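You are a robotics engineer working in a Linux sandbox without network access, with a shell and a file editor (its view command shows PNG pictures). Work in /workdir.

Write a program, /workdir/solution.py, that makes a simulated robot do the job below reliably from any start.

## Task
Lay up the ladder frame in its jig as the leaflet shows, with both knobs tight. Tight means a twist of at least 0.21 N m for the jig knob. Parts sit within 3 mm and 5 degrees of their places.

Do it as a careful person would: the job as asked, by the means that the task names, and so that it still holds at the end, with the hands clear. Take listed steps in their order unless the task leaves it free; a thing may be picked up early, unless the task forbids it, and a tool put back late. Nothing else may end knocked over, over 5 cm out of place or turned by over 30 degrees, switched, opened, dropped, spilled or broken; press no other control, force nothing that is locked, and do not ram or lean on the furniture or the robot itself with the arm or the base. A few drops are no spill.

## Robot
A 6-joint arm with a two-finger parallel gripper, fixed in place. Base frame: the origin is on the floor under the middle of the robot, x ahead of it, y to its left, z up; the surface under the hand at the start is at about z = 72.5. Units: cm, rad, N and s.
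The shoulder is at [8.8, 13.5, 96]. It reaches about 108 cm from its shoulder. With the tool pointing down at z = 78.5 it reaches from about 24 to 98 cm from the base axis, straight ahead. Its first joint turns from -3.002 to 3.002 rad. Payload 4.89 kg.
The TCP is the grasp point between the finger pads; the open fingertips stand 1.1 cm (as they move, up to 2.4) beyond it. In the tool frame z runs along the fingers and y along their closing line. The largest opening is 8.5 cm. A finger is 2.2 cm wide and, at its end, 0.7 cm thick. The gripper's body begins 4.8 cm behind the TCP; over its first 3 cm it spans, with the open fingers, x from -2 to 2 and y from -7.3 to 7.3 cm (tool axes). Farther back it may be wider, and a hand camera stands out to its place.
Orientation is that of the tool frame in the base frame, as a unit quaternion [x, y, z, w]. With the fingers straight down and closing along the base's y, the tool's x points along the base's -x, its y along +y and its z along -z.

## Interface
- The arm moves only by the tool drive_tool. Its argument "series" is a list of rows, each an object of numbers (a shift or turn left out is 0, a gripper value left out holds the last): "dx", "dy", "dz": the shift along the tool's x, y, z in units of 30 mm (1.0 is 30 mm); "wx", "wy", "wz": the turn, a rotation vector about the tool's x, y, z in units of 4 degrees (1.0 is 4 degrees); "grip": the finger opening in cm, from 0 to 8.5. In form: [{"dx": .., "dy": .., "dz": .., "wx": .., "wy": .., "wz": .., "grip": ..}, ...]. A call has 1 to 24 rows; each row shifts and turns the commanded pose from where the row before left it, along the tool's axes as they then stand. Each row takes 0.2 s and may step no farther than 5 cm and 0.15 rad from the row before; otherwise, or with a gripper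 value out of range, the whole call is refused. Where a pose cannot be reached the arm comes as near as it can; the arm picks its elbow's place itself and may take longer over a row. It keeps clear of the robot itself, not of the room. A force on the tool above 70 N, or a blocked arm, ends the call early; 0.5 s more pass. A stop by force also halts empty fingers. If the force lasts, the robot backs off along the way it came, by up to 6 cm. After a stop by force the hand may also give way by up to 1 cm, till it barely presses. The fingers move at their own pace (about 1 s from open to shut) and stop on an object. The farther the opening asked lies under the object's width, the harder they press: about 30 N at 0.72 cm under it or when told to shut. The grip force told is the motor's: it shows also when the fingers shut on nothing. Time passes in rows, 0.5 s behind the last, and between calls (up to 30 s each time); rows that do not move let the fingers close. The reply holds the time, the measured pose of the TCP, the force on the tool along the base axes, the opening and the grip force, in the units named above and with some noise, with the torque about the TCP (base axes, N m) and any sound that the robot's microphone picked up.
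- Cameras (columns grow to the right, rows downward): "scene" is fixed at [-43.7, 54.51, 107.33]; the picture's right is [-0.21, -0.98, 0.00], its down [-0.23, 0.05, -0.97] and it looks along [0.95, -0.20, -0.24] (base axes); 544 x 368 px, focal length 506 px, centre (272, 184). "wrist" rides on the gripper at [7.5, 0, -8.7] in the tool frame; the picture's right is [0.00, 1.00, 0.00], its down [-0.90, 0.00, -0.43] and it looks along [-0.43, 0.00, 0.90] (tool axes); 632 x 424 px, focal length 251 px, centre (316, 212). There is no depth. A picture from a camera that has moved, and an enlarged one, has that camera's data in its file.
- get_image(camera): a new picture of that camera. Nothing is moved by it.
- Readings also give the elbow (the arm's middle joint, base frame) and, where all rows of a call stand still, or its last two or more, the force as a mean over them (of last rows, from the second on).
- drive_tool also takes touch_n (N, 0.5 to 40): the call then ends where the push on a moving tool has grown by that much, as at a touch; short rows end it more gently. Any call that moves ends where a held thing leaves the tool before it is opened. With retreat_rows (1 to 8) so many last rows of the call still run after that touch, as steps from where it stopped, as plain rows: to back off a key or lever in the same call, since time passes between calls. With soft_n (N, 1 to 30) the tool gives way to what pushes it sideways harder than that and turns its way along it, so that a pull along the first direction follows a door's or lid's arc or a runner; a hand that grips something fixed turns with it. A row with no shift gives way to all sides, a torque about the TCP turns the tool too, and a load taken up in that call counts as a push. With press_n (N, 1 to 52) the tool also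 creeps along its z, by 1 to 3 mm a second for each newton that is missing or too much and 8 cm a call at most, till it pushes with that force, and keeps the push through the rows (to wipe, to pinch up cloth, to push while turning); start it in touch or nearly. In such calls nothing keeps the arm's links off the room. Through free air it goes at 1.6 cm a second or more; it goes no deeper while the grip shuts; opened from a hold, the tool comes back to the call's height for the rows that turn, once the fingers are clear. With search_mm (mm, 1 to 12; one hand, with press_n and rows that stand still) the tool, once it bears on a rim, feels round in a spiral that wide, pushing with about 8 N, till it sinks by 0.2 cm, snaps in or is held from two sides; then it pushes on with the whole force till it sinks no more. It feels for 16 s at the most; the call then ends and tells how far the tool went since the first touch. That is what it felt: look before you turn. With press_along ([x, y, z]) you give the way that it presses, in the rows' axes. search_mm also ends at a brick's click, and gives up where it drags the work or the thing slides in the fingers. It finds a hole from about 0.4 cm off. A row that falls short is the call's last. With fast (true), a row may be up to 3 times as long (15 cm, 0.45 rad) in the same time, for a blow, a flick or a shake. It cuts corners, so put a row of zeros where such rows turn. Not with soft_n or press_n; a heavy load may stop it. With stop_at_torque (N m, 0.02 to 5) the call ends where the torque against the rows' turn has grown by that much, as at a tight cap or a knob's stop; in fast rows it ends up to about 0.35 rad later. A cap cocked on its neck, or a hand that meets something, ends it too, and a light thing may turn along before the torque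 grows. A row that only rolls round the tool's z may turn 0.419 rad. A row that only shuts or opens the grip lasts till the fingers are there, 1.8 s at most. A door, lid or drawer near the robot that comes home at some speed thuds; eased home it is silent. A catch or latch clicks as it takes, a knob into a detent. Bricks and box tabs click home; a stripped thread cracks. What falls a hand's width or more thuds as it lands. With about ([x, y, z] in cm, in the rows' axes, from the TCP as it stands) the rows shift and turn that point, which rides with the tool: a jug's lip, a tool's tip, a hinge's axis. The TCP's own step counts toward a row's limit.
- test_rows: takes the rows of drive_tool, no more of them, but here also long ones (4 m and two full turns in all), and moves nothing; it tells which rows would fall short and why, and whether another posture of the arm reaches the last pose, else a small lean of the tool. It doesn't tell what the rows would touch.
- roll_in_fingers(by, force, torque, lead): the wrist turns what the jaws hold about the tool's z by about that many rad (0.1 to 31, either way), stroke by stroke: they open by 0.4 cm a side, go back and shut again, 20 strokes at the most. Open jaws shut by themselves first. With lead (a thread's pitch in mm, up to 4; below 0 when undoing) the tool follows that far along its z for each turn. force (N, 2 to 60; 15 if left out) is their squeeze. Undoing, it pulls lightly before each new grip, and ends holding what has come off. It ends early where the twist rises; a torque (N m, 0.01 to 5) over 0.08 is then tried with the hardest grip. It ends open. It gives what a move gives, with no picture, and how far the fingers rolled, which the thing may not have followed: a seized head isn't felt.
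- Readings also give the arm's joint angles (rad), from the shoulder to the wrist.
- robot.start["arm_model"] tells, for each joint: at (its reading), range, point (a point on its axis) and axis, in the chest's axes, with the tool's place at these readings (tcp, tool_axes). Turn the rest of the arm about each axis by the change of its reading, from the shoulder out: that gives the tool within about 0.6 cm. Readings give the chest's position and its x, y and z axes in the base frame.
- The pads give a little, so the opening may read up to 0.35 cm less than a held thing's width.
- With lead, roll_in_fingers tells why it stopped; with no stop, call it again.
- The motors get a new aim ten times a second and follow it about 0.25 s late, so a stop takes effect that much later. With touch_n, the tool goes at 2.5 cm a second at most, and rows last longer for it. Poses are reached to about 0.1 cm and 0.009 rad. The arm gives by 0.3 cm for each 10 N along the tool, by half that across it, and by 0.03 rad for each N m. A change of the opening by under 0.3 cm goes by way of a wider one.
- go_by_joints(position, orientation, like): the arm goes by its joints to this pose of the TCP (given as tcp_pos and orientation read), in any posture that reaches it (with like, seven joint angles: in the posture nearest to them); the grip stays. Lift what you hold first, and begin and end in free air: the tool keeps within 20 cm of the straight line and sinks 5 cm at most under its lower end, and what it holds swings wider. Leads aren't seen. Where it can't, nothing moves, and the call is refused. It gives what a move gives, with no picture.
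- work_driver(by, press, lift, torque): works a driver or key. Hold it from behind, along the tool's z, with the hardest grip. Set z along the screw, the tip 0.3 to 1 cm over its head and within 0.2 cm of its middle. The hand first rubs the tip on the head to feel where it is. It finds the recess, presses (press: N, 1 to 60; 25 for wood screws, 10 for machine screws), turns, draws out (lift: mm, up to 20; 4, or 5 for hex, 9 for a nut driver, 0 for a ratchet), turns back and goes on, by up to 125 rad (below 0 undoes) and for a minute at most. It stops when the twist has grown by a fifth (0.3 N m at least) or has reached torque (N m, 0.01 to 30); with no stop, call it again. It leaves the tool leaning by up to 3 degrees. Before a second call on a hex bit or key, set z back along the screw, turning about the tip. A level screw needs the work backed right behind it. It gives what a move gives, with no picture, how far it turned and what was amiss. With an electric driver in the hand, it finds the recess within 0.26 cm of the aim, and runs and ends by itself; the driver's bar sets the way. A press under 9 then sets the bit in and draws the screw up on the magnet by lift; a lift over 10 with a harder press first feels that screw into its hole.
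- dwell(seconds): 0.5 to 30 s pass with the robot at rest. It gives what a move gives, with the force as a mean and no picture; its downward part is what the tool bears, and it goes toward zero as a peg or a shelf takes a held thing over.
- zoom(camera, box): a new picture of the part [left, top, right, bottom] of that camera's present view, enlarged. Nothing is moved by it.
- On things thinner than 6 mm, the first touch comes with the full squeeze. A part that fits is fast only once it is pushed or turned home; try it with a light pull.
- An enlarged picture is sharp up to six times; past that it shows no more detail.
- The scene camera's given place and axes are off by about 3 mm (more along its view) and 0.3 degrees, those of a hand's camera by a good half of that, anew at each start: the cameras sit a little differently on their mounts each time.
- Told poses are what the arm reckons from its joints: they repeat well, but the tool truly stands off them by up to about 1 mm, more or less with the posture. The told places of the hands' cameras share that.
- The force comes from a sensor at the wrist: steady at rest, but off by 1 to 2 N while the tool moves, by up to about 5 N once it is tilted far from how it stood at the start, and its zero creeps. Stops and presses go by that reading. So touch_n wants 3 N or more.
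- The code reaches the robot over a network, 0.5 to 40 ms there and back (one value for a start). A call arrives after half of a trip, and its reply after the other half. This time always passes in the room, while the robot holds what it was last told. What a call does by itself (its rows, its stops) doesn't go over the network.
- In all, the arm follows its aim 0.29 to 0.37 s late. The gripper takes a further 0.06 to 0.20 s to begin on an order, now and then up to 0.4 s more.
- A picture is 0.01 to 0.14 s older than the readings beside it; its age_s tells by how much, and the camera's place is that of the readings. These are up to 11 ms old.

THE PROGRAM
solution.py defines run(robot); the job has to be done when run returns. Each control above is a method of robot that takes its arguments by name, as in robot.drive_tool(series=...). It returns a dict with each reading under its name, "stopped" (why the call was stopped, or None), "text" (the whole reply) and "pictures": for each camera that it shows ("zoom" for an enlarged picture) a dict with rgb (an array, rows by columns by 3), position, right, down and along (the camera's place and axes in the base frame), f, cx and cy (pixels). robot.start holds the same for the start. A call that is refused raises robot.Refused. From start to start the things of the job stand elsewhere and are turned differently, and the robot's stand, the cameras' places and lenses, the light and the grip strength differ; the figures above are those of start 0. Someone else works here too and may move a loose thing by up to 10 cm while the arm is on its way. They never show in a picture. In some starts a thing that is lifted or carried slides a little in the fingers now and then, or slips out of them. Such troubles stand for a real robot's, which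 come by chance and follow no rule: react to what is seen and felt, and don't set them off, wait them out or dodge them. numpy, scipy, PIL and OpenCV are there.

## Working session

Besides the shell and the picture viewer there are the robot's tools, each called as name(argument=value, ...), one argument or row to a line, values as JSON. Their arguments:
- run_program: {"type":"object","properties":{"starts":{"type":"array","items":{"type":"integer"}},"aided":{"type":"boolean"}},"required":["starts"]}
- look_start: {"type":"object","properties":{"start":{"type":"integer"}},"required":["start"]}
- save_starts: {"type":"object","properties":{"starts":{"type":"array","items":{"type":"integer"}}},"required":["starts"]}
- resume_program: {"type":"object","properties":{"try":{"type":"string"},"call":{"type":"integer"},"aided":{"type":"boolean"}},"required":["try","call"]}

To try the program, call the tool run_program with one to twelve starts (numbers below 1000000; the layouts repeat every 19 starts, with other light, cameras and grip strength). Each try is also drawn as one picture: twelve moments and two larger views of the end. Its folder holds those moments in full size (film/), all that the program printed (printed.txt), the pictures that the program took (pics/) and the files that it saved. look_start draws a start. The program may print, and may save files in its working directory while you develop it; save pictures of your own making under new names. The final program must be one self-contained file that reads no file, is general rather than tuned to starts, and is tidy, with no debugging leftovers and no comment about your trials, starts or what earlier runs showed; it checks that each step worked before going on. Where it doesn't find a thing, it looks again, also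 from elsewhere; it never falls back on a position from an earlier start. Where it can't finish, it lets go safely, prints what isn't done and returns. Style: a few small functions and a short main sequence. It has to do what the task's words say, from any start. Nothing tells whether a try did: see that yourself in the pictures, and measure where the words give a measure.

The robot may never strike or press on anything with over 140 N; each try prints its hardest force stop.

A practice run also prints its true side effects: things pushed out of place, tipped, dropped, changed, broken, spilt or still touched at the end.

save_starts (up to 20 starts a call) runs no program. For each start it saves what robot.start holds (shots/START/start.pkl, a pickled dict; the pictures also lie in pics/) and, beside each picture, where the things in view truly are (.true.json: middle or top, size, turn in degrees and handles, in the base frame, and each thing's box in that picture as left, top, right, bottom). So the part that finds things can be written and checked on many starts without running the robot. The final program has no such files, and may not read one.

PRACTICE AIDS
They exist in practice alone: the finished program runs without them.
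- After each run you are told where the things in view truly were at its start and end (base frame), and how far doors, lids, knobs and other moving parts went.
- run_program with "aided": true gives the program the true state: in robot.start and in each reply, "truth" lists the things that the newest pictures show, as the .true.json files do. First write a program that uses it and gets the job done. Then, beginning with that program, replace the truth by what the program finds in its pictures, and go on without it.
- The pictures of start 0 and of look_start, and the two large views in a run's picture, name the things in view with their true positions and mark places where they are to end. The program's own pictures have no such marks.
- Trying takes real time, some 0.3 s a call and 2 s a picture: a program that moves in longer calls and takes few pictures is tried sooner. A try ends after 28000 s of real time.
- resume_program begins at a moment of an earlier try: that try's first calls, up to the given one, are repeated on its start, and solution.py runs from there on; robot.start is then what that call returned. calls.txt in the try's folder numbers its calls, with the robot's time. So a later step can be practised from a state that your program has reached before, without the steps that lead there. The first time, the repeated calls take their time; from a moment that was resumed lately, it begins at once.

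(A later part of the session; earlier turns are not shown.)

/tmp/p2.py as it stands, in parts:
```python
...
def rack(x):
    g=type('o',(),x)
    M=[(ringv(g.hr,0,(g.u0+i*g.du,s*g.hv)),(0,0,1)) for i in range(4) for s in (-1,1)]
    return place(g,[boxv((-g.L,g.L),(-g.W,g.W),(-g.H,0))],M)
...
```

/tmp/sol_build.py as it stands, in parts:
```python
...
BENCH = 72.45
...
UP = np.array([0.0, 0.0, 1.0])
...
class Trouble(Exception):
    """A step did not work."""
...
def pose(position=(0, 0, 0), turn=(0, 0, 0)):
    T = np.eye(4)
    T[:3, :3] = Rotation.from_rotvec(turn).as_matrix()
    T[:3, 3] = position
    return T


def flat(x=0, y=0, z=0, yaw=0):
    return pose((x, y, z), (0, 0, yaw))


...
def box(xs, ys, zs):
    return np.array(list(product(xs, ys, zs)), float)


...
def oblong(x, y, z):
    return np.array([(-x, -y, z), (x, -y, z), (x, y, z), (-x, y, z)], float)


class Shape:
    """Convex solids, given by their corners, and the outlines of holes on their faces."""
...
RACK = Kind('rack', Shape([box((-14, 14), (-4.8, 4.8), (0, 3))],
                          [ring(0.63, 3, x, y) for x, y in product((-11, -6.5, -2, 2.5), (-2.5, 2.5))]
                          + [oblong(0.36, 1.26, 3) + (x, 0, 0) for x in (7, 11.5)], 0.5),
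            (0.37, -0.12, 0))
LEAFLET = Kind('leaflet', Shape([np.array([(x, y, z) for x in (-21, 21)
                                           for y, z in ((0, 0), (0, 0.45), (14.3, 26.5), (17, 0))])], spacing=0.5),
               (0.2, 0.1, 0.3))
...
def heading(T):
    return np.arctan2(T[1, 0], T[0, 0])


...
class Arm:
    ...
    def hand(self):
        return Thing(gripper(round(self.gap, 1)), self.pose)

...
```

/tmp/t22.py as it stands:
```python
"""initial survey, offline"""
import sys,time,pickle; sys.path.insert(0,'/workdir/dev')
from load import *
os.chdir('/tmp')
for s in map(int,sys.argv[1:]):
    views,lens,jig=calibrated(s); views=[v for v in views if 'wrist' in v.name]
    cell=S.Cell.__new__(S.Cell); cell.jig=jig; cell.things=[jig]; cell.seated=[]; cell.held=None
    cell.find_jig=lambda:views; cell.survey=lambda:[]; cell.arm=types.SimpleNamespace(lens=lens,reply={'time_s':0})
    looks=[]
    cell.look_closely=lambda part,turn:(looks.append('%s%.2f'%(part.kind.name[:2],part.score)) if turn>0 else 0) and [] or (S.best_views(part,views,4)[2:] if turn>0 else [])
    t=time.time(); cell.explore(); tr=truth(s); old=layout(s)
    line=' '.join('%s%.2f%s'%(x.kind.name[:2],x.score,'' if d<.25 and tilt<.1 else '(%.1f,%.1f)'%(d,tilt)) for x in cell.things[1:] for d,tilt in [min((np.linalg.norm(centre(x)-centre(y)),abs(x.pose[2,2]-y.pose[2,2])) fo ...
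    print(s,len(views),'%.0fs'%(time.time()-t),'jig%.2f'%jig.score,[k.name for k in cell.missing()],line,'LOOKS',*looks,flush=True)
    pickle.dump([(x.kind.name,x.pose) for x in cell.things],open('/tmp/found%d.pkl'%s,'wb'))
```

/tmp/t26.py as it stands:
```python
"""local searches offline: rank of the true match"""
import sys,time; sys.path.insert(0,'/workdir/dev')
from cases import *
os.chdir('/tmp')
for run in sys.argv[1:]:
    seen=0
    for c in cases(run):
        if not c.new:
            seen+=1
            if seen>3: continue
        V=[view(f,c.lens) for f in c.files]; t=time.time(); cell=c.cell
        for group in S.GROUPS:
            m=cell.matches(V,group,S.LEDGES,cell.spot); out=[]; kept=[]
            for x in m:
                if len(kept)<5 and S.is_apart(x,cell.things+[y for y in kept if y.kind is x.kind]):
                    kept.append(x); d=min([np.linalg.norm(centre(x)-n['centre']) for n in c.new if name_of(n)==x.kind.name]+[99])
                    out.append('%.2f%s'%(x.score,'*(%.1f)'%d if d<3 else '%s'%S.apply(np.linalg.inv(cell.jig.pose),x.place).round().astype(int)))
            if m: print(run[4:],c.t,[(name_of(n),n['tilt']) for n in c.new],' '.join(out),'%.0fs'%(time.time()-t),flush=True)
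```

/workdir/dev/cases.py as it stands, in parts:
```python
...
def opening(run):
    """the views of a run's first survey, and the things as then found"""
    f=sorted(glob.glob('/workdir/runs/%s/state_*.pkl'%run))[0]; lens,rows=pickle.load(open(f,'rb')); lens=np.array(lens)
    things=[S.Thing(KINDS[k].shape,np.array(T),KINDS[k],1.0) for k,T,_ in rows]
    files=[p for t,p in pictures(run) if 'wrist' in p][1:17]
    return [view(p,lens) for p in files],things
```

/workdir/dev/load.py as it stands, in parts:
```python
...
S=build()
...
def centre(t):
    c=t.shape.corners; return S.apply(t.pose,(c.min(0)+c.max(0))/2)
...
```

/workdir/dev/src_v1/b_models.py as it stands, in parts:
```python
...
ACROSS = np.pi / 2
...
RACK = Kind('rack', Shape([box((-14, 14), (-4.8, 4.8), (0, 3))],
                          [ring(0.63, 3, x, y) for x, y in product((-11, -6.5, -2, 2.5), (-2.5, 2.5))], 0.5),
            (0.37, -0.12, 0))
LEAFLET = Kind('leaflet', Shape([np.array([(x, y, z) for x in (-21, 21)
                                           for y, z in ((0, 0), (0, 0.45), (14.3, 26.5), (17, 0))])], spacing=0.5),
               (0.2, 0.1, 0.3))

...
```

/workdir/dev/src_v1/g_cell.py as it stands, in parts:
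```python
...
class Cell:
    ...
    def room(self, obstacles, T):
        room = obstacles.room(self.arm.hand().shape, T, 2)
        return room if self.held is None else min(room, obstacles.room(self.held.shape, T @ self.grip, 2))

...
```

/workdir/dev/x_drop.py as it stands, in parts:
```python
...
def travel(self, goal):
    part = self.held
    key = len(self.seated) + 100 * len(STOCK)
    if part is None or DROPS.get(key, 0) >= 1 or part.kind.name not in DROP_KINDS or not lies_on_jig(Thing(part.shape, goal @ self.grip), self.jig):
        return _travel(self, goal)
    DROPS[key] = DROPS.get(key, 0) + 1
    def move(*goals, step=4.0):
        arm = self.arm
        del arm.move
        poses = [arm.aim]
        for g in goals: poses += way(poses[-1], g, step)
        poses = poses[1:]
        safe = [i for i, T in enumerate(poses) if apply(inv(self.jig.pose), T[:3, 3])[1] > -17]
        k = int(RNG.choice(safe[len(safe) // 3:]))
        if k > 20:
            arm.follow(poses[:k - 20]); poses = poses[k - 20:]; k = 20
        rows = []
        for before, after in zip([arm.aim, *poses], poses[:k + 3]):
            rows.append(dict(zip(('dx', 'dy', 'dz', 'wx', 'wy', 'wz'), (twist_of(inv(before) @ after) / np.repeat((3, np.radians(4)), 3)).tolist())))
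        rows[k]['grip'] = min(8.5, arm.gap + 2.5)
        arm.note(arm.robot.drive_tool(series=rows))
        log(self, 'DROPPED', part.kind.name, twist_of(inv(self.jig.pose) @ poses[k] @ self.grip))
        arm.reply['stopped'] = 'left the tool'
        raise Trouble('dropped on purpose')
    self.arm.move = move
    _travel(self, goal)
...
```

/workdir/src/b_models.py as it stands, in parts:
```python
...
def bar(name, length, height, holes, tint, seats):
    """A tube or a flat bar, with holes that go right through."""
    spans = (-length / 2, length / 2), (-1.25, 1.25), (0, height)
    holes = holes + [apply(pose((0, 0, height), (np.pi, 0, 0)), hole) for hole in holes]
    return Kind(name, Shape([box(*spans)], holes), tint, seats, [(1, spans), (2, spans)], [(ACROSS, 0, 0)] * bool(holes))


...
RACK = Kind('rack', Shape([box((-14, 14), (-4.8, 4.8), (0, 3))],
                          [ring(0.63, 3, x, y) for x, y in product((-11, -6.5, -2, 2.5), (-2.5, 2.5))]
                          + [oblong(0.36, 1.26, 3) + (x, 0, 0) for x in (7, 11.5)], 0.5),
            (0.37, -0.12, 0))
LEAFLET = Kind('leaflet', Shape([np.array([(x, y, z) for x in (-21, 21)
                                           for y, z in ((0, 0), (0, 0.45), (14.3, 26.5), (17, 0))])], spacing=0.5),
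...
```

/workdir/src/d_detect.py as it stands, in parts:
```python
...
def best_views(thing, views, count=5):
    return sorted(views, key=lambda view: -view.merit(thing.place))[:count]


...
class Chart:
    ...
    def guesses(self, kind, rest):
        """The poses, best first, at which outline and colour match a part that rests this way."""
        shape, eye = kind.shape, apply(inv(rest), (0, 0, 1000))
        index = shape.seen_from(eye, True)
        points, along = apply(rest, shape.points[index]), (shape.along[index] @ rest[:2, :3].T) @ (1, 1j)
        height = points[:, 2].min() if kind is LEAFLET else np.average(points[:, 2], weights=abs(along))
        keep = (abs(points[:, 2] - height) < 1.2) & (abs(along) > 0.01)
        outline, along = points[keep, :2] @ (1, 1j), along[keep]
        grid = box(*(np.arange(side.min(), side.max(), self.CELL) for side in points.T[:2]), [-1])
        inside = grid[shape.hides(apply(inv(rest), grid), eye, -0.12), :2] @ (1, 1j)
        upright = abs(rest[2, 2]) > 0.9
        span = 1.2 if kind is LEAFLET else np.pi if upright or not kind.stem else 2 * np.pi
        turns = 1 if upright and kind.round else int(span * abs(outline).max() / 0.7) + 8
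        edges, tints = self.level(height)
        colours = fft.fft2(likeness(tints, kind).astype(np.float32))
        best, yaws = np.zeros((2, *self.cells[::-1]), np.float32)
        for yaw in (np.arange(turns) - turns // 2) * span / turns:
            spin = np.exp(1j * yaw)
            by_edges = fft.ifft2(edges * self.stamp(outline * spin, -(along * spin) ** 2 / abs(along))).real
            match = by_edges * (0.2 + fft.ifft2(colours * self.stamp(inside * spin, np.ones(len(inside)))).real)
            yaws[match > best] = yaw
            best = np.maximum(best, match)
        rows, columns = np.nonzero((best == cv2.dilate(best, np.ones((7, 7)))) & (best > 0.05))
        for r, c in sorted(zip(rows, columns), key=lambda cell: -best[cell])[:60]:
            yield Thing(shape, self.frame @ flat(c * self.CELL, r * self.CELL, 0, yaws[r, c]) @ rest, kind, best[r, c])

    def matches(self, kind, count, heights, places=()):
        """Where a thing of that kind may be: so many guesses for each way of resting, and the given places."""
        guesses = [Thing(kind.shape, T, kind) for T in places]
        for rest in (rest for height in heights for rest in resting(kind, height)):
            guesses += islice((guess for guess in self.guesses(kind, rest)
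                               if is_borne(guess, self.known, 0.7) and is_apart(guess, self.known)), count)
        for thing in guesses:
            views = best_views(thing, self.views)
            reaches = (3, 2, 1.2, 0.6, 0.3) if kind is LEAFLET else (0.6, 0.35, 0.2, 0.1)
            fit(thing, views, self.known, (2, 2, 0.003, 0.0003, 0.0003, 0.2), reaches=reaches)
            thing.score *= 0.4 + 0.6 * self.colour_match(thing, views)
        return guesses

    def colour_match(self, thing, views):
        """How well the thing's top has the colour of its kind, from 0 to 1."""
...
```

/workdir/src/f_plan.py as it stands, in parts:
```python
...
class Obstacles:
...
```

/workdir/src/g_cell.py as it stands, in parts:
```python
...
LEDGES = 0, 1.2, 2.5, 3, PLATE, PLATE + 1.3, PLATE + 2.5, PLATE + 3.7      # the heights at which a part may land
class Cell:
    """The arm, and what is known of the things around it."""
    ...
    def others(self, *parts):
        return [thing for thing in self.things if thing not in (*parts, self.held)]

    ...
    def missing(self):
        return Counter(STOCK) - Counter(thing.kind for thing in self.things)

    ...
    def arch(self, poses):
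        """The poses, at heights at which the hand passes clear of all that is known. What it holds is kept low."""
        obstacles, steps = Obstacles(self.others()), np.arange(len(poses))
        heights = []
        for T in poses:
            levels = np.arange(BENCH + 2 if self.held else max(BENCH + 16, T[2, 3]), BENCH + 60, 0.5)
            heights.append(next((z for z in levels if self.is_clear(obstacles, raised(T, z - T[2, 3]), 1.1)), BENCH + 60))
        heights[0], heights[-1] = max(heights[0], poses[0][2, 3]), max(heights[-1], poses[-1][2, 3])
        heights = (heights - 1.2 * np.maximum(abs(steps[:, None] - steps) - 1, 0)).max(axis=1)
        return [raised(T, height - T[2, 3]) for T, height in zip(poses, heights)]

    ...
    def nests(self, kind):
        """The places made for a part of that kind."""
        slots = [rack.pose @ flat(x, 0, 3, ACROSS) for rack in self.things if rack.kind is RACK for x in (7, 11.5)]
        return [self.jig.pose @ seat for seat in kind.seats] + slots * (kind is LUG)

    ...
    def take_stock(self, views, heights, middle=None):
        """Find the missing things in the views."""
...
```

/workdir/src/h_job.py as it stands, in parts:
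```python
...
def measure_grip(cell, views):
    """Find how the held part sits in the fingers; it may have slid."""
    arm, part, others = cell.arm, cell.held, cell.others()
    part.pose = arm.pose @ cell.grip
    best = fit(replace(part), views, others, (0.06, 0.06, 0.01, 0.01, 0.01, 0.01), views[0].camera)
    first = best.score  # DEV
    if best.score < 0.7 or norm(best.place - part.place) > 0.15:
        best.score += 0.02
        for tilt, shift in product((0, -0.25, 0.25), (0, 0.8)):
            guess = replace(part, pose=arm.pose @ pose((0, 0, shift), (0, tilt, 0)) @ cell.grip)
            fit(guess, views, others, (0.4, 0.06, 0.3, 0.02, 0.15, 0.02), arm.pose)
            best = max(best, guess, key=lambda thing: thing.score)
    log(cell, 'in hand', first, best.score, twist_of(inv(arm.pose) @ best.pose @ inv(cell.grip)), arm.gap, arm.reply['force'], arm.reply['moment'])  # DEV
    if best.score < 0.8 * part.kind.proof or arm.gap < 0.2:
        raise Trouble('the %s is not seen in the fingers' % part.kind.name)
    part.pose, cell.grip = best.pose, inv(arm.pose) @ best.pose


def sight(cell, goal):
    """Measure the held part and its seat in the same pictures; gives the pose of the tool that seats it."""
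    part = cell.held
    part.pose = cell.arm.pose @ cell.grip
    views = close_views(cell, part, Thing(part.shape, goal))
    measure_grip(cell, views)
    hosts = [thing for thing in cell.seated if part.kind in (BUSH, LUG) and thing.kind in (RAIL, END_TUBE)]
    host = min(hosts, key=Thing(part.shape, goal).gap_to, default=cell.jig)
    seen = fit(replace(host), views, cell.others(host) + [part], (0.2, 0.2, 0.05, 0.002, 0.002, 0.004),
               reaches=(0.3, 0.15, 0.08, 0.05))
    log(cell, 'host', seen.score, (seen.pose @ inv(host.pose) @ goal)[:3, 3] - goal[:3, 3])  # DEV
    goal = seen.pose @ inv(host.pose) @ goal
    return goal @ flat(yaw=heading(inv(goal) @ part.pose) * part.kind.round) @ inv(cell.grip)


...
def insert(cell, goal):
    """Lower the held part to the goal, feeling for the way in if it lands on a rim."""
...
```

```bash
cd /workdir && sed -i 's/lies_on_jig(Thing(part.shape, goal @ self.grip), self.jig)/lies_on_jig(replace(part, pose=goal @ self.grip), self.jig)/' dev/x_drop.py && grep -v -E "host" runs/019_start11/log.txt | grep -v -E "(match|close) (pin )?0\.[23]" | cut -c1-150 | sed 's/  */ /g' | head -90 | grep -v -E "TRUTH" | awk '$1>130'
```

```text
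 133 close 0.49 [28.94 5.09 -1.01 0.25 -0.42 -0.04] [0.4 0.24 0.88]
 133 missing ['rack', 'lug'] [54.82 40.67 76.03 -0. 0. -0.79] [-0.14 -0.07 0.25 -0. 0. -0. ]
 140 seen pin 0.8 [-0.04 -0.02 0. 0. 0. -0.01] grasp 0.05 2.0 [ -3.39 -19.5 2.48 1.91 -2.49 0. ]
 147 grip 1.96 35.0 [-0.01 0.05 0.01 0. -0. -0.01] [0.0, 0.1, 0.6] [0.02, -0.01, 0.01]
 151 in hand 0.75 0.75 [-0.04 0.01 -0.02 0. 0. -0. ] 1.96 [-0.5, 0.0, -1.2] [0.0, -0.07, -0.01]
 152 in hand 0.74 0.74 [ 0.03 -0.02 0.02 0. 0. -0. ] 1.96 [-0.3, 0.3, -1.0] [-0.03, -0.06, 0.03]
 156 down [ 0.02 -0.01 0.01] [-0.3, 0.1, 0.3] [0.0, -0.1, 0.03]
 161 PLACED pin 0.87 0.19 [ 0.02 -0.04 0.04 0. -0. -0. ]
 164 seen pin 0.81 [-0.02 -0.02 0. 0. 0. -0.01] grasp 0.07 2.0 [ 5. -14.29 2.48 2.25 -2.19 0. ]
 171 grip 1.96 34.7 [-0.03 0.03 -0.1 -0. -0. -0. ] [-0.4, 0.5, -0.1] [-0.03, -0.05, 0.01]
 177 in hand 0.75 0.75 [ 0.07 -0.01 0.03 0.01 -0. -0. ] 1.96 [0.0, -0.2, -1.4] [0.05, -0.01, -0.01]
 179 in hand 0.77 0.77 [0.01 0.01 0.01 0. 0. 0. ] 1.96 [0.2, 0.1, -1.3] [0.01, 0.03, 0.0]
 182 down [-0.03 -0.03 0.07] [-0.2, 0.4, 0.7] [0.0, -0.08, 0.03]
 188 PLACED pin 0.71 0.27 [ 0.06 -0.01 0.06 0. -0. 0. ]
 192 seen pin 0.8 [-0.01 0.02 0. 0. -0. -0.01] grasp 0.04 2.0 [ 23.48 -18.21 2.48 1.22 -2.89 0. ]
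 200 grip 1.99 34.7 [0.02 0.05 0.08 0. 0. 0. ] [-0.7, 0.6, 0.1] [-0.1, -0.1, 0.02]
 204 in hand 0.71 0.71 [-0.07 0. -0.03 0.01 0. -0. ] 1.99 [-0.8, 1.0, -1.3] [-0.14, -0.14, 0.01]
 205 in hand 0.68 0.7 [ 0.02 0.02 0.01 0. -0. -0. ] 1.99 [0.0, 0.4, -0.5] [-0.04, -0.01, 0.03]
 209 down [ 0. 0.04 -0.04] [-0.9, 0.5, -0.1] [-0.05, -0.13, 0.02]
 214 PLACED pin 0.82 0.16 [-0.05 0.01 0.01 0. 0. -0. ]
 218 seen pin 0.67 [-0.01 -0.02 -0. 0. -0. 0.01] grasp 0.05 2.0 [33.89 1.49 2.48 1.16 -2.92 0. ]
 225 grip 1.99 34.5 [ 0.06 0.03 0.03 0. -0. 0. ] [-0.5, 0.7, 0.1] [-0.03, -0.11, 0.01]
 230 in hand 0.33 0.56 [ 1.08 0.03 0.87 0. -0.45 0. ] 1.96 [0.5, -0.4, -1.1] [0.05, 0.04, 0.01]
 232 in hand 0.47 0.62 [ 0.53 -0.01 -0.14 -0. -0.35 -0. ] 1.96 [-0.2, -0.3, -0.4] [0.07, -0.05, -0.02]
 235 down [-0.48 -0.16 2.16] [-0.3, -0.6, -0.7] [0.12, -0.07, -0.02]
 252 searched [-0.69 0.06 1.43] [-2.0, -2.9, 7.4] 
 254 in hand 0.65 0.8 [ 0.61 -0.02 -0.37 -0. -0.24 -0. ] 1.96 [-0.9, -0.1, -1.1] [0.05, -0.11, 0.02]
 259 down [-1.63 -0.51 2.07] [0.0, -1.2, 1.9] [0.2, -0.17, -0.13]
 276 searched [-1.32 -0.46 1.43] [-1.3, 9.3, 5.3] 
 279 in hand 0.78 0.78 [-0.01 -0.02 -0.01 -0. 0.01 -0. ] 1.96 [0.9, 0.7, 1.3] [0.11, -0.18, -0.02]
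 281 down [-1.51 -0.74 2.14] [-1.2, -0.3, 1.7] [0.04, -0.05, 0.03]
 299 searched [-1.07 -0.83 2.13] [-0.2, 2.1, 6.8] 
 300 in hand 0.84 0.84 [ 0. 0.03 -0.01 -0. 0.02 -0. ] 1.96 [-0.7, 0.5, 0.9] [0.03, -0.11, 0.02]
 303 down [-1.35 -0.87 2.13] [-1.9, -1.7, 0.9] [0.15, -0.13, -0.1]
 320 searched [-1.01 -1.1 2.14] [-1.4, 2.0, 6.2] 
 321 TROUBLE the pin does not go in 1.96 [70.14 38.37 81.57] 
 329 parked [27. -9. -2.37 1.71 -0. 1.21] [0.24 0.08 2.81] [-1.0, -0.1, 1.2]
 342 forget pin 0.54
 342 forget lug 0.42
 342 match rack 0.68 [27.49 -1.74 -3.59 0. 0. -1.55]
 342 match rack 0.6 [27.6 -6.24 -3.59 0. 0. -1.55]
 342 match rack 0.59 [27.56 -5.03 -3.59 0. 0. -1.55]
 342 match rack 0.49 [ 27.71 -10.74 -3.6 0. 0. -1.55]
 342 match pin 0.57 [27.81 -9.58 -2.6 0.55 1.5 -0.55]
 356 close 0.51 [27.89 -9.35 -2.32 0.66 1.08 -0.31] [-0.89 0.35 0.3 ]
 356 match lug 0.55 [27.37 9.73 -1.17 0. 0. -0.08]
 366 close 0.47 [26.86 9.18 -0.58 -0.2 0.31 0.02] [-0.31 -0.19 0.93]
 366 match lug 0.44 [27.35 5.69 -1.18 0. 0. -0.04]
 377 close 0.47 [27.26 4.79 -0.86 -0.19 0.06 0.08] [-0.06 -0.19 0.98]
 409 close 0.18 [42.53 -5.04 -0.68 0. 0. -0.01] [0. 0. 1.]
 449 match rack 0.73 [27.49 -1.74 -3.6 -0. 0. -1.55]
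 449 match rack 0.64 [27.6 -6.24 -3.6 -0. 0. -1.55]
 449 match rack 0.62 [27.57 -5.03 -3.6 -0. 0. -1.55]
 449 match rack 0.55 [ 27.71 -10.74 -3.6 -0. 0. -1.55]
 449 match lug 0.68 [27.4 4.87 -1.2 0. -0. 0.03]
 474 close 0.55 [27.47 4.82 -0.78 0.16 -0.06 0.03] [0.06 0.16 0.99]
 474 match lug 0.63 [27.32 9.45 -1.2 0. -0. 0.01]
 484 close 0 [27.32 9.45 -1.2 0. -0. 0.01] [ 0. -0. 1.]
 484 match pin 0.6 [27.73 -9.24 -2.6 0.63 1.48 -0.63]
 495 close 0.49 [27.66 -9.27 -1.18 0.8 1.86 -0.39] [-0.91 0.09 -0.41]
 495 match pin 0.43 [-13.33 -10.54 6.1 -0.02 3.14 0. ]
 505 match pin 0.41 [ -1.32 -11.04 1. 2.2 0.05 -2.2 ]
 516 close 0 [ -1.32 -11.04 1. 2.2 0.05 -2.2 ] [-1. 0. -0.]
 526 close 0.52 [ 1.46 -11.94 -2.38 -2.17 0.1 2.17] [-1. 0. -0.]
 537 TROUBLE no part for the next seat can be taken 8.47 [53.76 25.17 90.79] 
 549 match rack 0.71 [27.49 -1.74 -3.59 0. 0. -1.55]
 549 match rack 0.61 [27.6 -6.23 -3.59 0. 0. -1.55]
 549 match rack 0.61 [27.57 -5.01 -3.59 0. 0. -1.55]
 549 match rack 0.52 [ 27.71 -10.73 -3.6 0. 0. -1.55]
 549 match pin 0.59 [27.77 -8.98 -2.59 0.6 1.49 -0.6 ]
 564 close 0.54 [27.82 -9.37 -2.12 0.2 1.27 -1. ] [-0.86 -0.38 0.35]
 564 match lug 0.55 [27.41 5.06 -1.18 0. 0. -0. ]
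 575 close 0.52 [28.12 4.85 -0.63 0.16 -0.43 -0.05] [0.41 0.16 0.9 ]
 575 match lug 0.31 [27.73 5.81 -1.18 0. 0. -0.11]
 585 close 0.42 [28.13 4.83 -0.87 -0.18 -0.37 -0.03] [ 0.37 -0.17 0.91]
 618 match lug 0.69 [27.29 9.41 -1.2 0. -0. 0.02]
 635 close 0.55 [27.45 9.39 -0.96 0.24 -0.24 0.04] [0.24 0.23 0.94]
 635 match lug 0.64 [27.4 4.92 -1.2 -0. -0. 0.03]
 646 close 0.67 [28.04 4.82 -0.56 -0.01 -0.38 0.02] [ 0.37 -0.01 0.93]
 646 match lug 0.46 [27.24 9.94 -1.2 -0. -0. 0.02]
 656 close 0.45 [26.65 9.3 -1.06 -0.15 0.4 0.11] [-0.4 -0.13 0.91]
```

```bash
cd /workdir && python - <<'EOF'
def sub(f,a,b,n=1):
    s=open(f).read(); assert s.count(a)==1,(f,a,s.count(a)); open(f,'w').write(s.replace(a,b))
sub('src/d_detect.py',"span = 1.2 if kind is LEAFLET else np.pi if upright or not kind.stem else 2 * np.pi",
 "span = 1.2 if kind is LEAFLET else 2 * np.pi if kind is RACK or kind.stem and not upright else np.pi")
sub('src/g_cell.py',"""        heights = []
        for T in poses:
            levels = np.arange(BENCH + 2 if self.held else max(BENCH + 16, T[2, 3]), BENCH + 60, 0.5)
""","""        low, heights = self.held is not None and not self.missing(), []
        for T in poses:
            levels = np.arange(BENCH + 2 if low else max(BENCH + 16, T[2, 3]), BENCH + 60, 0.5)
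""")
sub('src/g_cell.py','''"""The poses, at heights at which the hand passes clear of all that is known. What it holds is kept low."""''',
'''"""The poses, at heights at which the hand passes clear. If all things are known, what it holds is kept low."""''')
sub('src/h_job.py',"for tilt, shift in product((0, -0.25, 0.25), (0, 0.8)):\n            guess = replace(part, pose=arm.pose @ pose((0, 0, shift), (0, tilt, 0)) @ cell.grip)",
 "for tilt, shift in product(np.arange(-3, 4) * 0.3, (0, 0.8)):\n            guess = replace(part, pose=arm.pose @ pose((0, 0, 1 + shift), (0, tilt, 0)) @ flat(z=-1) @ cell.grip)")
sub('src/h_job.py',"""    return goal @ flat(yaw=heading(inv(goal) @ part.pose) * part.kind.round) @ inv(cell.grip)
""","""    T = goal @ flat(yaw=heading(inv(goal) @ part.pose) * part.kind.round) @ inv(cell.grip)
    if Obstacles(cell.others()).room(cell.arm.hand().shape, T) < -0.1:
        raise Trouble('the %s has slid too far in the fingers' % part.kind.name)
    return T
""")
EOF
cat > /tmp/t31.py <<'EOF'
"""first survey of live runs, offline"""
import sys,time; sys.path.insert(0,'/workdir/dev')
from cases import *
os.chdir('/tmp')
for run in sys.argv[1:]:
    views,old=opening(run); jig=old[0]
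    cell=S.Cell.__new__(S.Cell); cell.jig=jig; cell.things=[jig]; cell.seated=[]; cell.held=None
    cell.arm=types.SimpleNamespace(lens=views[0].lens,reply={'time_s':0}); looks=[]
    cell.look_closely=lambda part,turn:(looks.append('%s%.2f'%(part.kind.name[:2],part.score)) if turn>0 else 0) and [] or (S.best_views(part,views,4)[2:] if turn>0 else [])
    t=time.time(); cell.take_stock(views,S.LEDGES[:2])
    line=' '.join('%s%.2f%s'%(x.kind.name[:2],x.score,'' if d<.25 and tilt<.1 else '(%.1f,%.1f)'%(d,tilt)) for x in cell.things[1:] for d,tilt in [min([(np.linalg.norm(centre(x)-centre(y)),abs(x.pose[2,2]-y.pose[2,2])) for y in old if y.kind is x.kind]+[(99,0)])])
    print(run,'%.0fs'%(time.time()-t),[k.name for k in cell.missing()],line,'LOOKS',*looks,flush=True)
EOF
export OMP_NUM_THREADS=1 OPENBLAS_NUM_THREADS=1
(python /tmp/t22.py 0 1 2 3 4 5 6 7 8 9 10 11 > /tmp/s0.txt 2>&1 &) ; python /tmp/t22.py 12 13 14 15 16 17 18 > /tmp/s1.txt 2>&1; python /tmp/t31.py 019_start2 019_start11 019_start14 017_start3 016_start17 >> /tmp/s1.txt 2>&1; sleep 10; cat /tmp/s0.txt /tmp/s1.txt | sed 's/ \(ra\|cl\|en\|cr\|kn\)0\.\(9[0-9]\|8[5-9]\)\( \|$\)/ /g;s/ \(ra\|cl\|en\|cr\|kn\)0\.\(9[0-9]\|8[5-9]\)\( \|$\)/ /g;s/ \(ra\|cl\|en\|cr\|kn\)0\.\(9[0-9]\|8[5-9]\)\( \|$\)/ /g'
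```

```text
0 13 24s jig0.87 [] le0.97 cl0.85 bu0.85 pi0.83 pi0.81 bu0.81 bu0.79 pi0.76 bu0.72 pi0.71 lu0.67 lu0.68 LOOKS lu0.65 lu0.64
1 13 25s jig0.87 [] le0.97 en0.87 bu0.86 pi0.85 bu0.82 pi0.82 pi0.81 bu0.80 bu0.80 pi0.74 lu0.74 lu0.62 LOOKS lu0.66 lu0.60
2 13 23s jig0.88 [] le0.96 en0.90 bu0.87 pi0.87 pi0.86 bu0.82 bu0.80 pi0.75 bu0.75 pi0.72 lu0.68 lu0.66 LOOKS lu0.64 lu0.62
3 13 24s jig0.85 [] le0.97 cr0.89(0.3,0.0) bu0.83 pi0.82 bu0.81 bu0.80 bu0.76 pi0.75 pi0.70 pi0.69 lu0.71(4.5,0.0) lu0.70 LOOKS pi0.65 lu0.64 lu0.62
4 13 24s jig0.87 [] le0.97 en0.89 pi0.87 bu0.86 bu0.83 bu0.81 bu0.80 pi0.79 pi0.75 pi0.71 lu0.68 lu0.68 LOOKS pi0.68 lu0.64 lu0.61
5 13 23s jig0.87 [] le0.96(0.3,0.0) en0.87(0.1,1.0) bu0.87 pi0.84 bu0.82 bu0.79 pi0.78 pi0.78 bu0.77 pi0.75 lu0.65 lu0.68 LOOKS lu0.65 lu0.60
6 13 22s jig0.86 [] le0.95(0.3,0.0) en0.86 bu0.84 pi0.82(0.3,0.0) bu0.82 bu0.81 pi0.77 bu0.77 pi0.76 pi0.74 lu0.64 lu0.62 LOOKS lu0.64 lu0.58
7 13 26s jig0.84 [] le0.96 en0.88 bu0.82 pi0.80 pi0.77 bu0.70 pi0.70 pi0.69 bu0.76 lu0.62 bu0.84 lu0.61 LOOKS pi0.69 pi0.66 bu0.65 lu0.62 bu0.62 lu0.58
8 13 23s jig0.87 [] le0.94(0.3,0.0) en0.85 bu0.81 pi0.80 bu0.78 pi0.77 bu0.77 bu0.75 pi0.73 pi0.63(0.5,0.0) lu0.64 lu0.65 LOOKS pi0.65 lu0.63 lu0.63
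9 13 21s jig0.87 [] le0.96(0.3,0.0) en0.85 bu0.86 bu0.85 bu0.85 pi0.84 pi0.81 pi0.79 pi0.73 bu0.70 lu0.64 lu0.63 LOOKS bu0.67 lu0.63 lu0.62
10 13 20s jig0.87 [] le0.96(0.3,0.0) en0.87 bu0.87 pi0.86 bu0.84 bu0.84 bu0.80 pi0.78 pi0.77 pi0.71 lu0.71 lu0.63 LOOKS lu0.65 lu0.61
11 13 21s jig0.87 [] le0.96(0.4,0.0) en0.90 bu0.84 bu0.83 bu0.83 pi0.82 pi0.78 bu0.77 pi0.76 pi0.74 lu0.69 lu0.67 LOOKS lu0.65 lu0.61
12 13 25s jig0.89 [] le0.97(0.3,0.0) cr0.85 bu0.89 pi0.85 pi0.85 bu0.84 bu0.84 pi0.76 pi0.74 lu0.75 lu0.73 bu0.78 LOOKS lu0.68 lu0.66 bu0.53
13 13 25s jig0.87 [] le0.96 en0.86 pi0.84 bu0.83 bu0.82 pi0.82 bu0.81 pi0.81 bu0.79 pi0.79 lu0.74 lu0.72 LOOKS lu0.68 lu0.66
14 13 24s jig0.86 [] le0.96 cr0.84 bu0.84 bu0.83 pi0.81 bu0.79 pi0.78 bu0.78 pi0.78 pi0.77 lu0.75(4.5,0.0) lu0.72 LOOKS lu0.67 lu0.65
15 13 25s jig0.86 [] le0.96 cr0.82 bu0.85 bu0.84 bu0.83 pi0.83 pi0.79 pi0.77 pi0.76 bu0.76 lu0.64(4.5,0.0) lu0.63 LOOKS cr0.78 bu0.68 lu0.64 lu0.62
16 13 24s jig0.86 [] le0.96(0.3,0.0) en0.87(0.1,1.0) bu0.86 pi0.83 pi0.83 bu0.83 bu0.82 pi0.73 pi0.72 lu0.67 bu0.84 lu0.67 LOOKS lu0.64 bu0.63 lu0.61
17 13 25s jig0.84 [] le0.96 ra0.83 en0.84 cr0.81 pi0.82 pi0.79 pi0.76 bu0.74 bu0.73 pi0.78 bu0.74 lu0.69 lu0.70 bu0.74 LOOKS pi0.69 bu0.68 lu0.64 lu0.60 bu0.60
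18 13 24s jig0.89 [] le0.97 cr0.87 bu0.88 bu0.88 pi0.84 bu0.81 bu0.80 pi0.76 pi0.73 pi0.78 lu0.74 lu0.68 LOOKS pi0.70 pi0.69 lu0.66 lu0.65
019_start2 22s [] le0.98 ra0.91(99.0,0.0) kn0.92 bu0.88 pi0.86 bu0.85 pi0.85 bu0.84 bu0.80 pi0.77 pi0.74 lu0.73(0.6,0.0) lu0.69(0.6,0.0) LOOKS lu0.67 lu0.63
019_start11 21s [] le0.97 ra0.91(99.0,0.0) kn0.93 bu0.84 bu0.84 bu0.83 pi0.81 pi0.80 bu0.79 pi0.74 pi0.72 lu0.67(0.6,0.0) lu0.65(4.7,0.0) LOOKS lu0.67 lu0.64
019_start14 22s [] le0.97 cr0.86 bu0.84 bu0.84 pi0.84 bu0.83 bu0.81 pi0.79 pi0.77 pi0.75 lu0.74 lu0.69 LOOKS lu0.65 lu0.62
017_start3 21s [] le0.98 cr0.86 bu0.86 pi0.85 bu0.83 bu0.82 bu0.81 pi0.80 pi0.71 pi0.74 lu0.68 lu0.68 LOOKS pi0.68 lu0.65 lu0.63
016_start17 22s [] le0.98 en0.83 pi0.82 pi0.81 bu0.81 pi0.77 bu0.77 bu0.76 pi0.75 lu0.71 lu0.70 bu0.74 LOOKS lu0.65 lu0.63 bu0.60
```

```bash
cd /workdir && python - <<'EOF'
def sub(f,a,b,n=1):
    s=open(f).read(); assert s.count(a)==1,(f,a,s.count(a)); open(f,'w').write(s.replace(a,b))
sub('src/b_models.py',"""(-2.5, 2.5))]
                          + [oblong(0.36, 1.26, 3) + (x, 0, 0) for x in (7, 11.5)], 0.5),
            (0.37, -0.12, 0))
""","""(-2.5, 2.5))], 0.5),
            (0.37, -0.12, 0))
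RACK_SLOTS = [flat(x, 0, 3, ACROSS) for x in (7, 11.5)]
RACK.shape.bores += [(slot[:3, 3], UP, 1.3) for slot in RACK_SLOTS]
""")
sub('src/g_cell.py',"slots = [rack.pose @ flat(x, 0, 3, ACROSS) for rack in self.things if rack.kind is RACK for x in (7, 11.5)]",
"slots = [rack.pose @ slot for rack in self.things if rack.kind is RACK for slot in RACK_SLOTS]")
sub('src/b_models.py','''"""A tube or a flat bar, with holes that go right through."""''','''"""A tube or a flat bar. Its holes go right through, and count threefold: they alone tell which side is up."""''')
sub('src/b_models.py',"Shape([box(*spans)], holes), tint","Shape([box(*spans)], 3 * holes), tint")
sub('src/d_detect.py',"thing.score *= 0.4 + 0.6 * self.colour_match(thing, views)","thing.score *= (0.4 + 0.6 * self.colour_match(thing, views)) * (1 if thing.pose[2, 2] > 0.9 else 0.95)")
EOF
export OMP_NUM_THREADS=1 OPENBLAS_NUM_THREADS=1
(python /tmp/t22.py 5 16 8 17 0 1 > /tmp/s0.txt 2>&1 &) ; python /tmp/t26.py 018_start1 2>&1 | grep -E "rail|tube" | cut -c1-160;  cat /tmp/s0.txt
```

```text
start1 2259.3 [('rail', 6)] 0.74*(0.3) 0.38[-22  -2   0] 0.36*(2.5) 0.29[-20  -4  -4] 0.26[ -3 -12  -1] 7s
start1 2259.3 [('rail', 6)] 0.36[-9  4  2] 0.36[-1 13 -3] 0.36[  1 -10   1] 0.35[-5 10  1] 0.35[-20  -2   0] 12s
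start1 2402.7 [('rail', 0), ('rail', 0)] 0.87*(0.1) 0.64[-28  -1  -1] 0.51*(2.5) 0.40[ 1 10  5] 0.32[  1 -12  -2] 7s
start1 2402.7 [('rail', 0), ('rail', 0)] 0.39[ 4 -9  4] 0.38[ -1 -11   1] 0.37[13  9  4] 0.34[-1  6  2] 0.31[-9 10  6] 12s
start1 2452.6 [('rail', 0)] 0.94*(0.1) 0.45*(2.6) 0.24[-19  -4   1] 0.24[-20  -3  -2] 0.20[-39 -19  -1] 7s
start1 2452.6 [('rail', 0)] 0.39[-28 -10   0] 0.33[-18   6   1] 0.32[-26 -23   0] 0.31[-31   3  -3] 0.29[-13   8   5] 12s
start1 2484.1 [('rail', 10)] 0.45*(0.4) 0.43[-32   3  -4] 0.40[  0 -12  -2] 0.33[ -2 -12  -1] 0.30*(2.8) 7s
start1 2484.1 [('rail', 10)] 0.50[-28 -10   0] 0.44[ -1 -11   1] 0.31[6 0 4] 0.31[-12 -11   5] 0.29[ 9 -9  3] 12s
start1 2570.1 [('rail', 0)] 0.94*(0.1) 0.37*(2.5) 0.36*(2.5) 0.25[-20  -4   0] 0.24[-38   0  -1] 6s
start1 2570.1 [('rail', 0)] 0.37[-33  12   0] 0.31[-26 -13   0] 0.29[-29  -3  -3] 0.29[-11 -12   1] 0.29[-12 -11   4] 11s
start1 2638.7 [('end tube', 90)] 0.86*(0.1) 0.86*(0.1) 0.64*(0.1) 0.37*(1.6) 0.37*(2.5) 4s
start1 2638.7 [('end tube', 90)] 0.39[ -3 -10   2] 0.37[-25 -25  -2] 0.37[-26   0  -3] 0.35[-25  -5  -3] 0.33[-23 -24   0] 9s
start1 2720.4 [('end tube', 90)] 0.86*(0.1) 0.67*(0.1) 0.45[-18   5   0] 0.40[-15   0   4] 0.39[-4 -6  4] 4s
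start1 2720.4 [('end tube', 90)] 0.44[-17  -8   6] 0.43[ -2 -10   3] 0.42[-18   1   1] 0.35[-14 -10   6] 0.35[ -9 -11   3] 8s
start1 2764.0 [('end tube', 90)] 0.85*(0.2) 0.66*(0.2) 0.44[-20  -5  -1] 0.40*(1.7) 0.37[-16  -7   5] 4s
start1 2764.0 [('end tube', 90)] 0.34[-15 -11   1] 0.34[-35  -3  -3] 0.29[-18   5   1] 0.29[-37   2  -3] 0.24[-20  11   1] 8s
start1 2807.2 [('end tube', 90)] 0.84*(0.0) 0.62*(0.0) 0.44[-16   2   4] 0.44[-18   0   1] 0.43[-15   1   4] 4s
start1 2807.2 [('end tube', 90)] 0.43[-18  -3   1] 0.39[-5 -9  2] 0.36[-33  -3  -3] 0.31[-32 -22  -2] 0.31[-21 -22  -2] 9s
start1 2839.6 [('end tube', 90)] 0.85*(0.1) 0.63*(0.1) 0.45[-16  -2   4] 0.37[-15   0   0] 0.37[-15   0   0] 3s
start1 2839.6 [('end tube', 90)] 0.42[-18  -3   1] 0.40[-18   4   1] 0.35[-36   4  -3] 0.33[-17  -6   7] 0.31[-39   9  -3] 7s
start1 2882.2 [('end tube', 90)] 0.85*(0.1) 0.66*(0.1) 0.44[-16   1   4] 0.41[-18  -1   1] 0.37[-15   0   0] 4s
start1 2882.2 [('end tube', 90)] 0.44[-18  -2   1] 0.40[-37 -24   0] 0.37[-6 -9  3] 0.35[-9 -9  6] 0.33[-38   4  -3] 9s
start1 2925.5 [('end tube', 90)] 0.86*(0.0) 0.66*(0.0) 0.46[-18   0   1] 0.43*(2.5) 0.43[-18  -6   0] 4s
start1 2925.5 [('end tube', 90)] 0.42[-34 -23  -2] 0.38[-18  -2   1] 0.34[-39  -6  -3] 0.32[-17  -8   2] 0.30[-16 -10   4] 8s
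5 13 20s jig0.87 [] le0.96(0.3,0.0) ra0.94 cl0.95 cl0.94 ra0.93 ra0.91 cr0.89 en0.89 en0.88 kn0.93 kn0.91 bu0.87 pi0.84 bu0.82 lu0.81 bu0.79 pi0.78 pi0.78 bu0.77 lu0.77 pi0.75 LOOKS
16 13 21s jig0.86 [] le0.96(0.3,0.0) ra0.94 cl0.93 ra0.93 cl0.90 ra0.89 en0.89 cr0.88 en0.88 kn0.91 kn0.90 bu0.86 pi0.83 pi0.83 bu0.83 bu0.82 lu0.80 lu0.78 pi0.73 pi0.72 bu0.84 LOOKS bu0.63
8 13 21s jig0.87 [] ra0.96 le0.94(0.3,0.0) ra0.93 cl0.92 ra0.92 cr0.91 cl0.90 en0.89 en0.87 kn0.92 kn0.89 bu0.81 pi0.80 lu0.80 bu0.78 pi0.77 bu0.77 lu0.77 bu0.75 pi0.73 pi0.63(0.5,0.0) LOOKS pi0.62
17 13 22s jig0.84 [] le0.96 ra0.86 cl0.94 cl0.93 ra0.92 ra0.91 en0.87 en0.84 cr0.81 kn0.92 kn0.91 pi0.82 pi0.79 lu0.77 lu0.76 pi0.76 bu0.74 bu0.73 pi0.78 bu0.74 bu0.74 LOOKS pi0.69 bu0.68 bu0.60
0 13 19s jig0.87 [] le0.97 ra0.95 ra0.93 ra0.91 cl0.91 en0.90 cr0.89 en0.87 cl0.83 kn0.92 kn0.91 bu0.85 pi0.83 pi0.81 bu0.81 lu0.80 lu0.79 bu0.79 pi0.76 pi0.71 bu0.76 LOOKS bu0.69
1 13 18s jig0.87 [] le0.97 ra0.95 cl0.95 ra0.93 cl0.93 ra0.92 cr0.92 en0.90 en0.87 kn0.93 kn0.92 bu0.86 pi0.85 bu0.82 pi0.82 pi0.81 bu0.80 bu0.80 lu0.79 lu0.77 pi0.74 LOOKS
```

```bash
cd /workdir; ls; ls runs | tail -20; wc -l src/*.py; cat dev/make.sh
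```

```text
dev
pics
runs
shots
solution.py
src
start0
015_start0
015_start10
015_start4
015_start6
015_start8
015_start9
016_start1
016_start12
016_start17
016_start2
017_start1
017_start2
017_start3
017_start5
018_start1
018_start11
018_start2
019_start11
019_start14
019_start2
  163 src/a_geometry.py
  131 src/b_models.py
  176 src/c_vision.py
  145 src/d_detect.py
  102 src/e_arm.py
  189 src/f_plan.py
  167 src/g_cell.py
  292 src/h_job.py
 1365 total
#!/bin/sh
# dev build keeps the DEV lines; "final" strips them; "drop SEED KINDS" adds deliberate drops
cd /workdir
if [ "$1" = final ]; then cat src/[a-y]_*.py | grep -v '# DEV$' | sed 's/^          cell.explore()/        cell.explore()/' | cat -s | python -c "
import sys,re
s=sys.stdin.read(); s=re.sub(r'\n\n(?=(def |class |@|# ---))',r'\n\n\n',s); s=re.sub(r'(# -{20,}.*)\n\n\n',r'\1\n\n',s); sys.stdout.write(s)" > solution.py
elif [ "$1" = drop ]; then (cat src/[a-y]_*.py dev/x_dev.py; echo "SEED = $2; DROP_KINDS = '$3'.split(',')"; cat dev/x_drop.py) > solution.py
else cat src/[a-y]_*.py dev/x_dev.py > solution.py; fi
python -c "import ast;ast.parse(open('solution.py').read())" && wc -l solution.py
```

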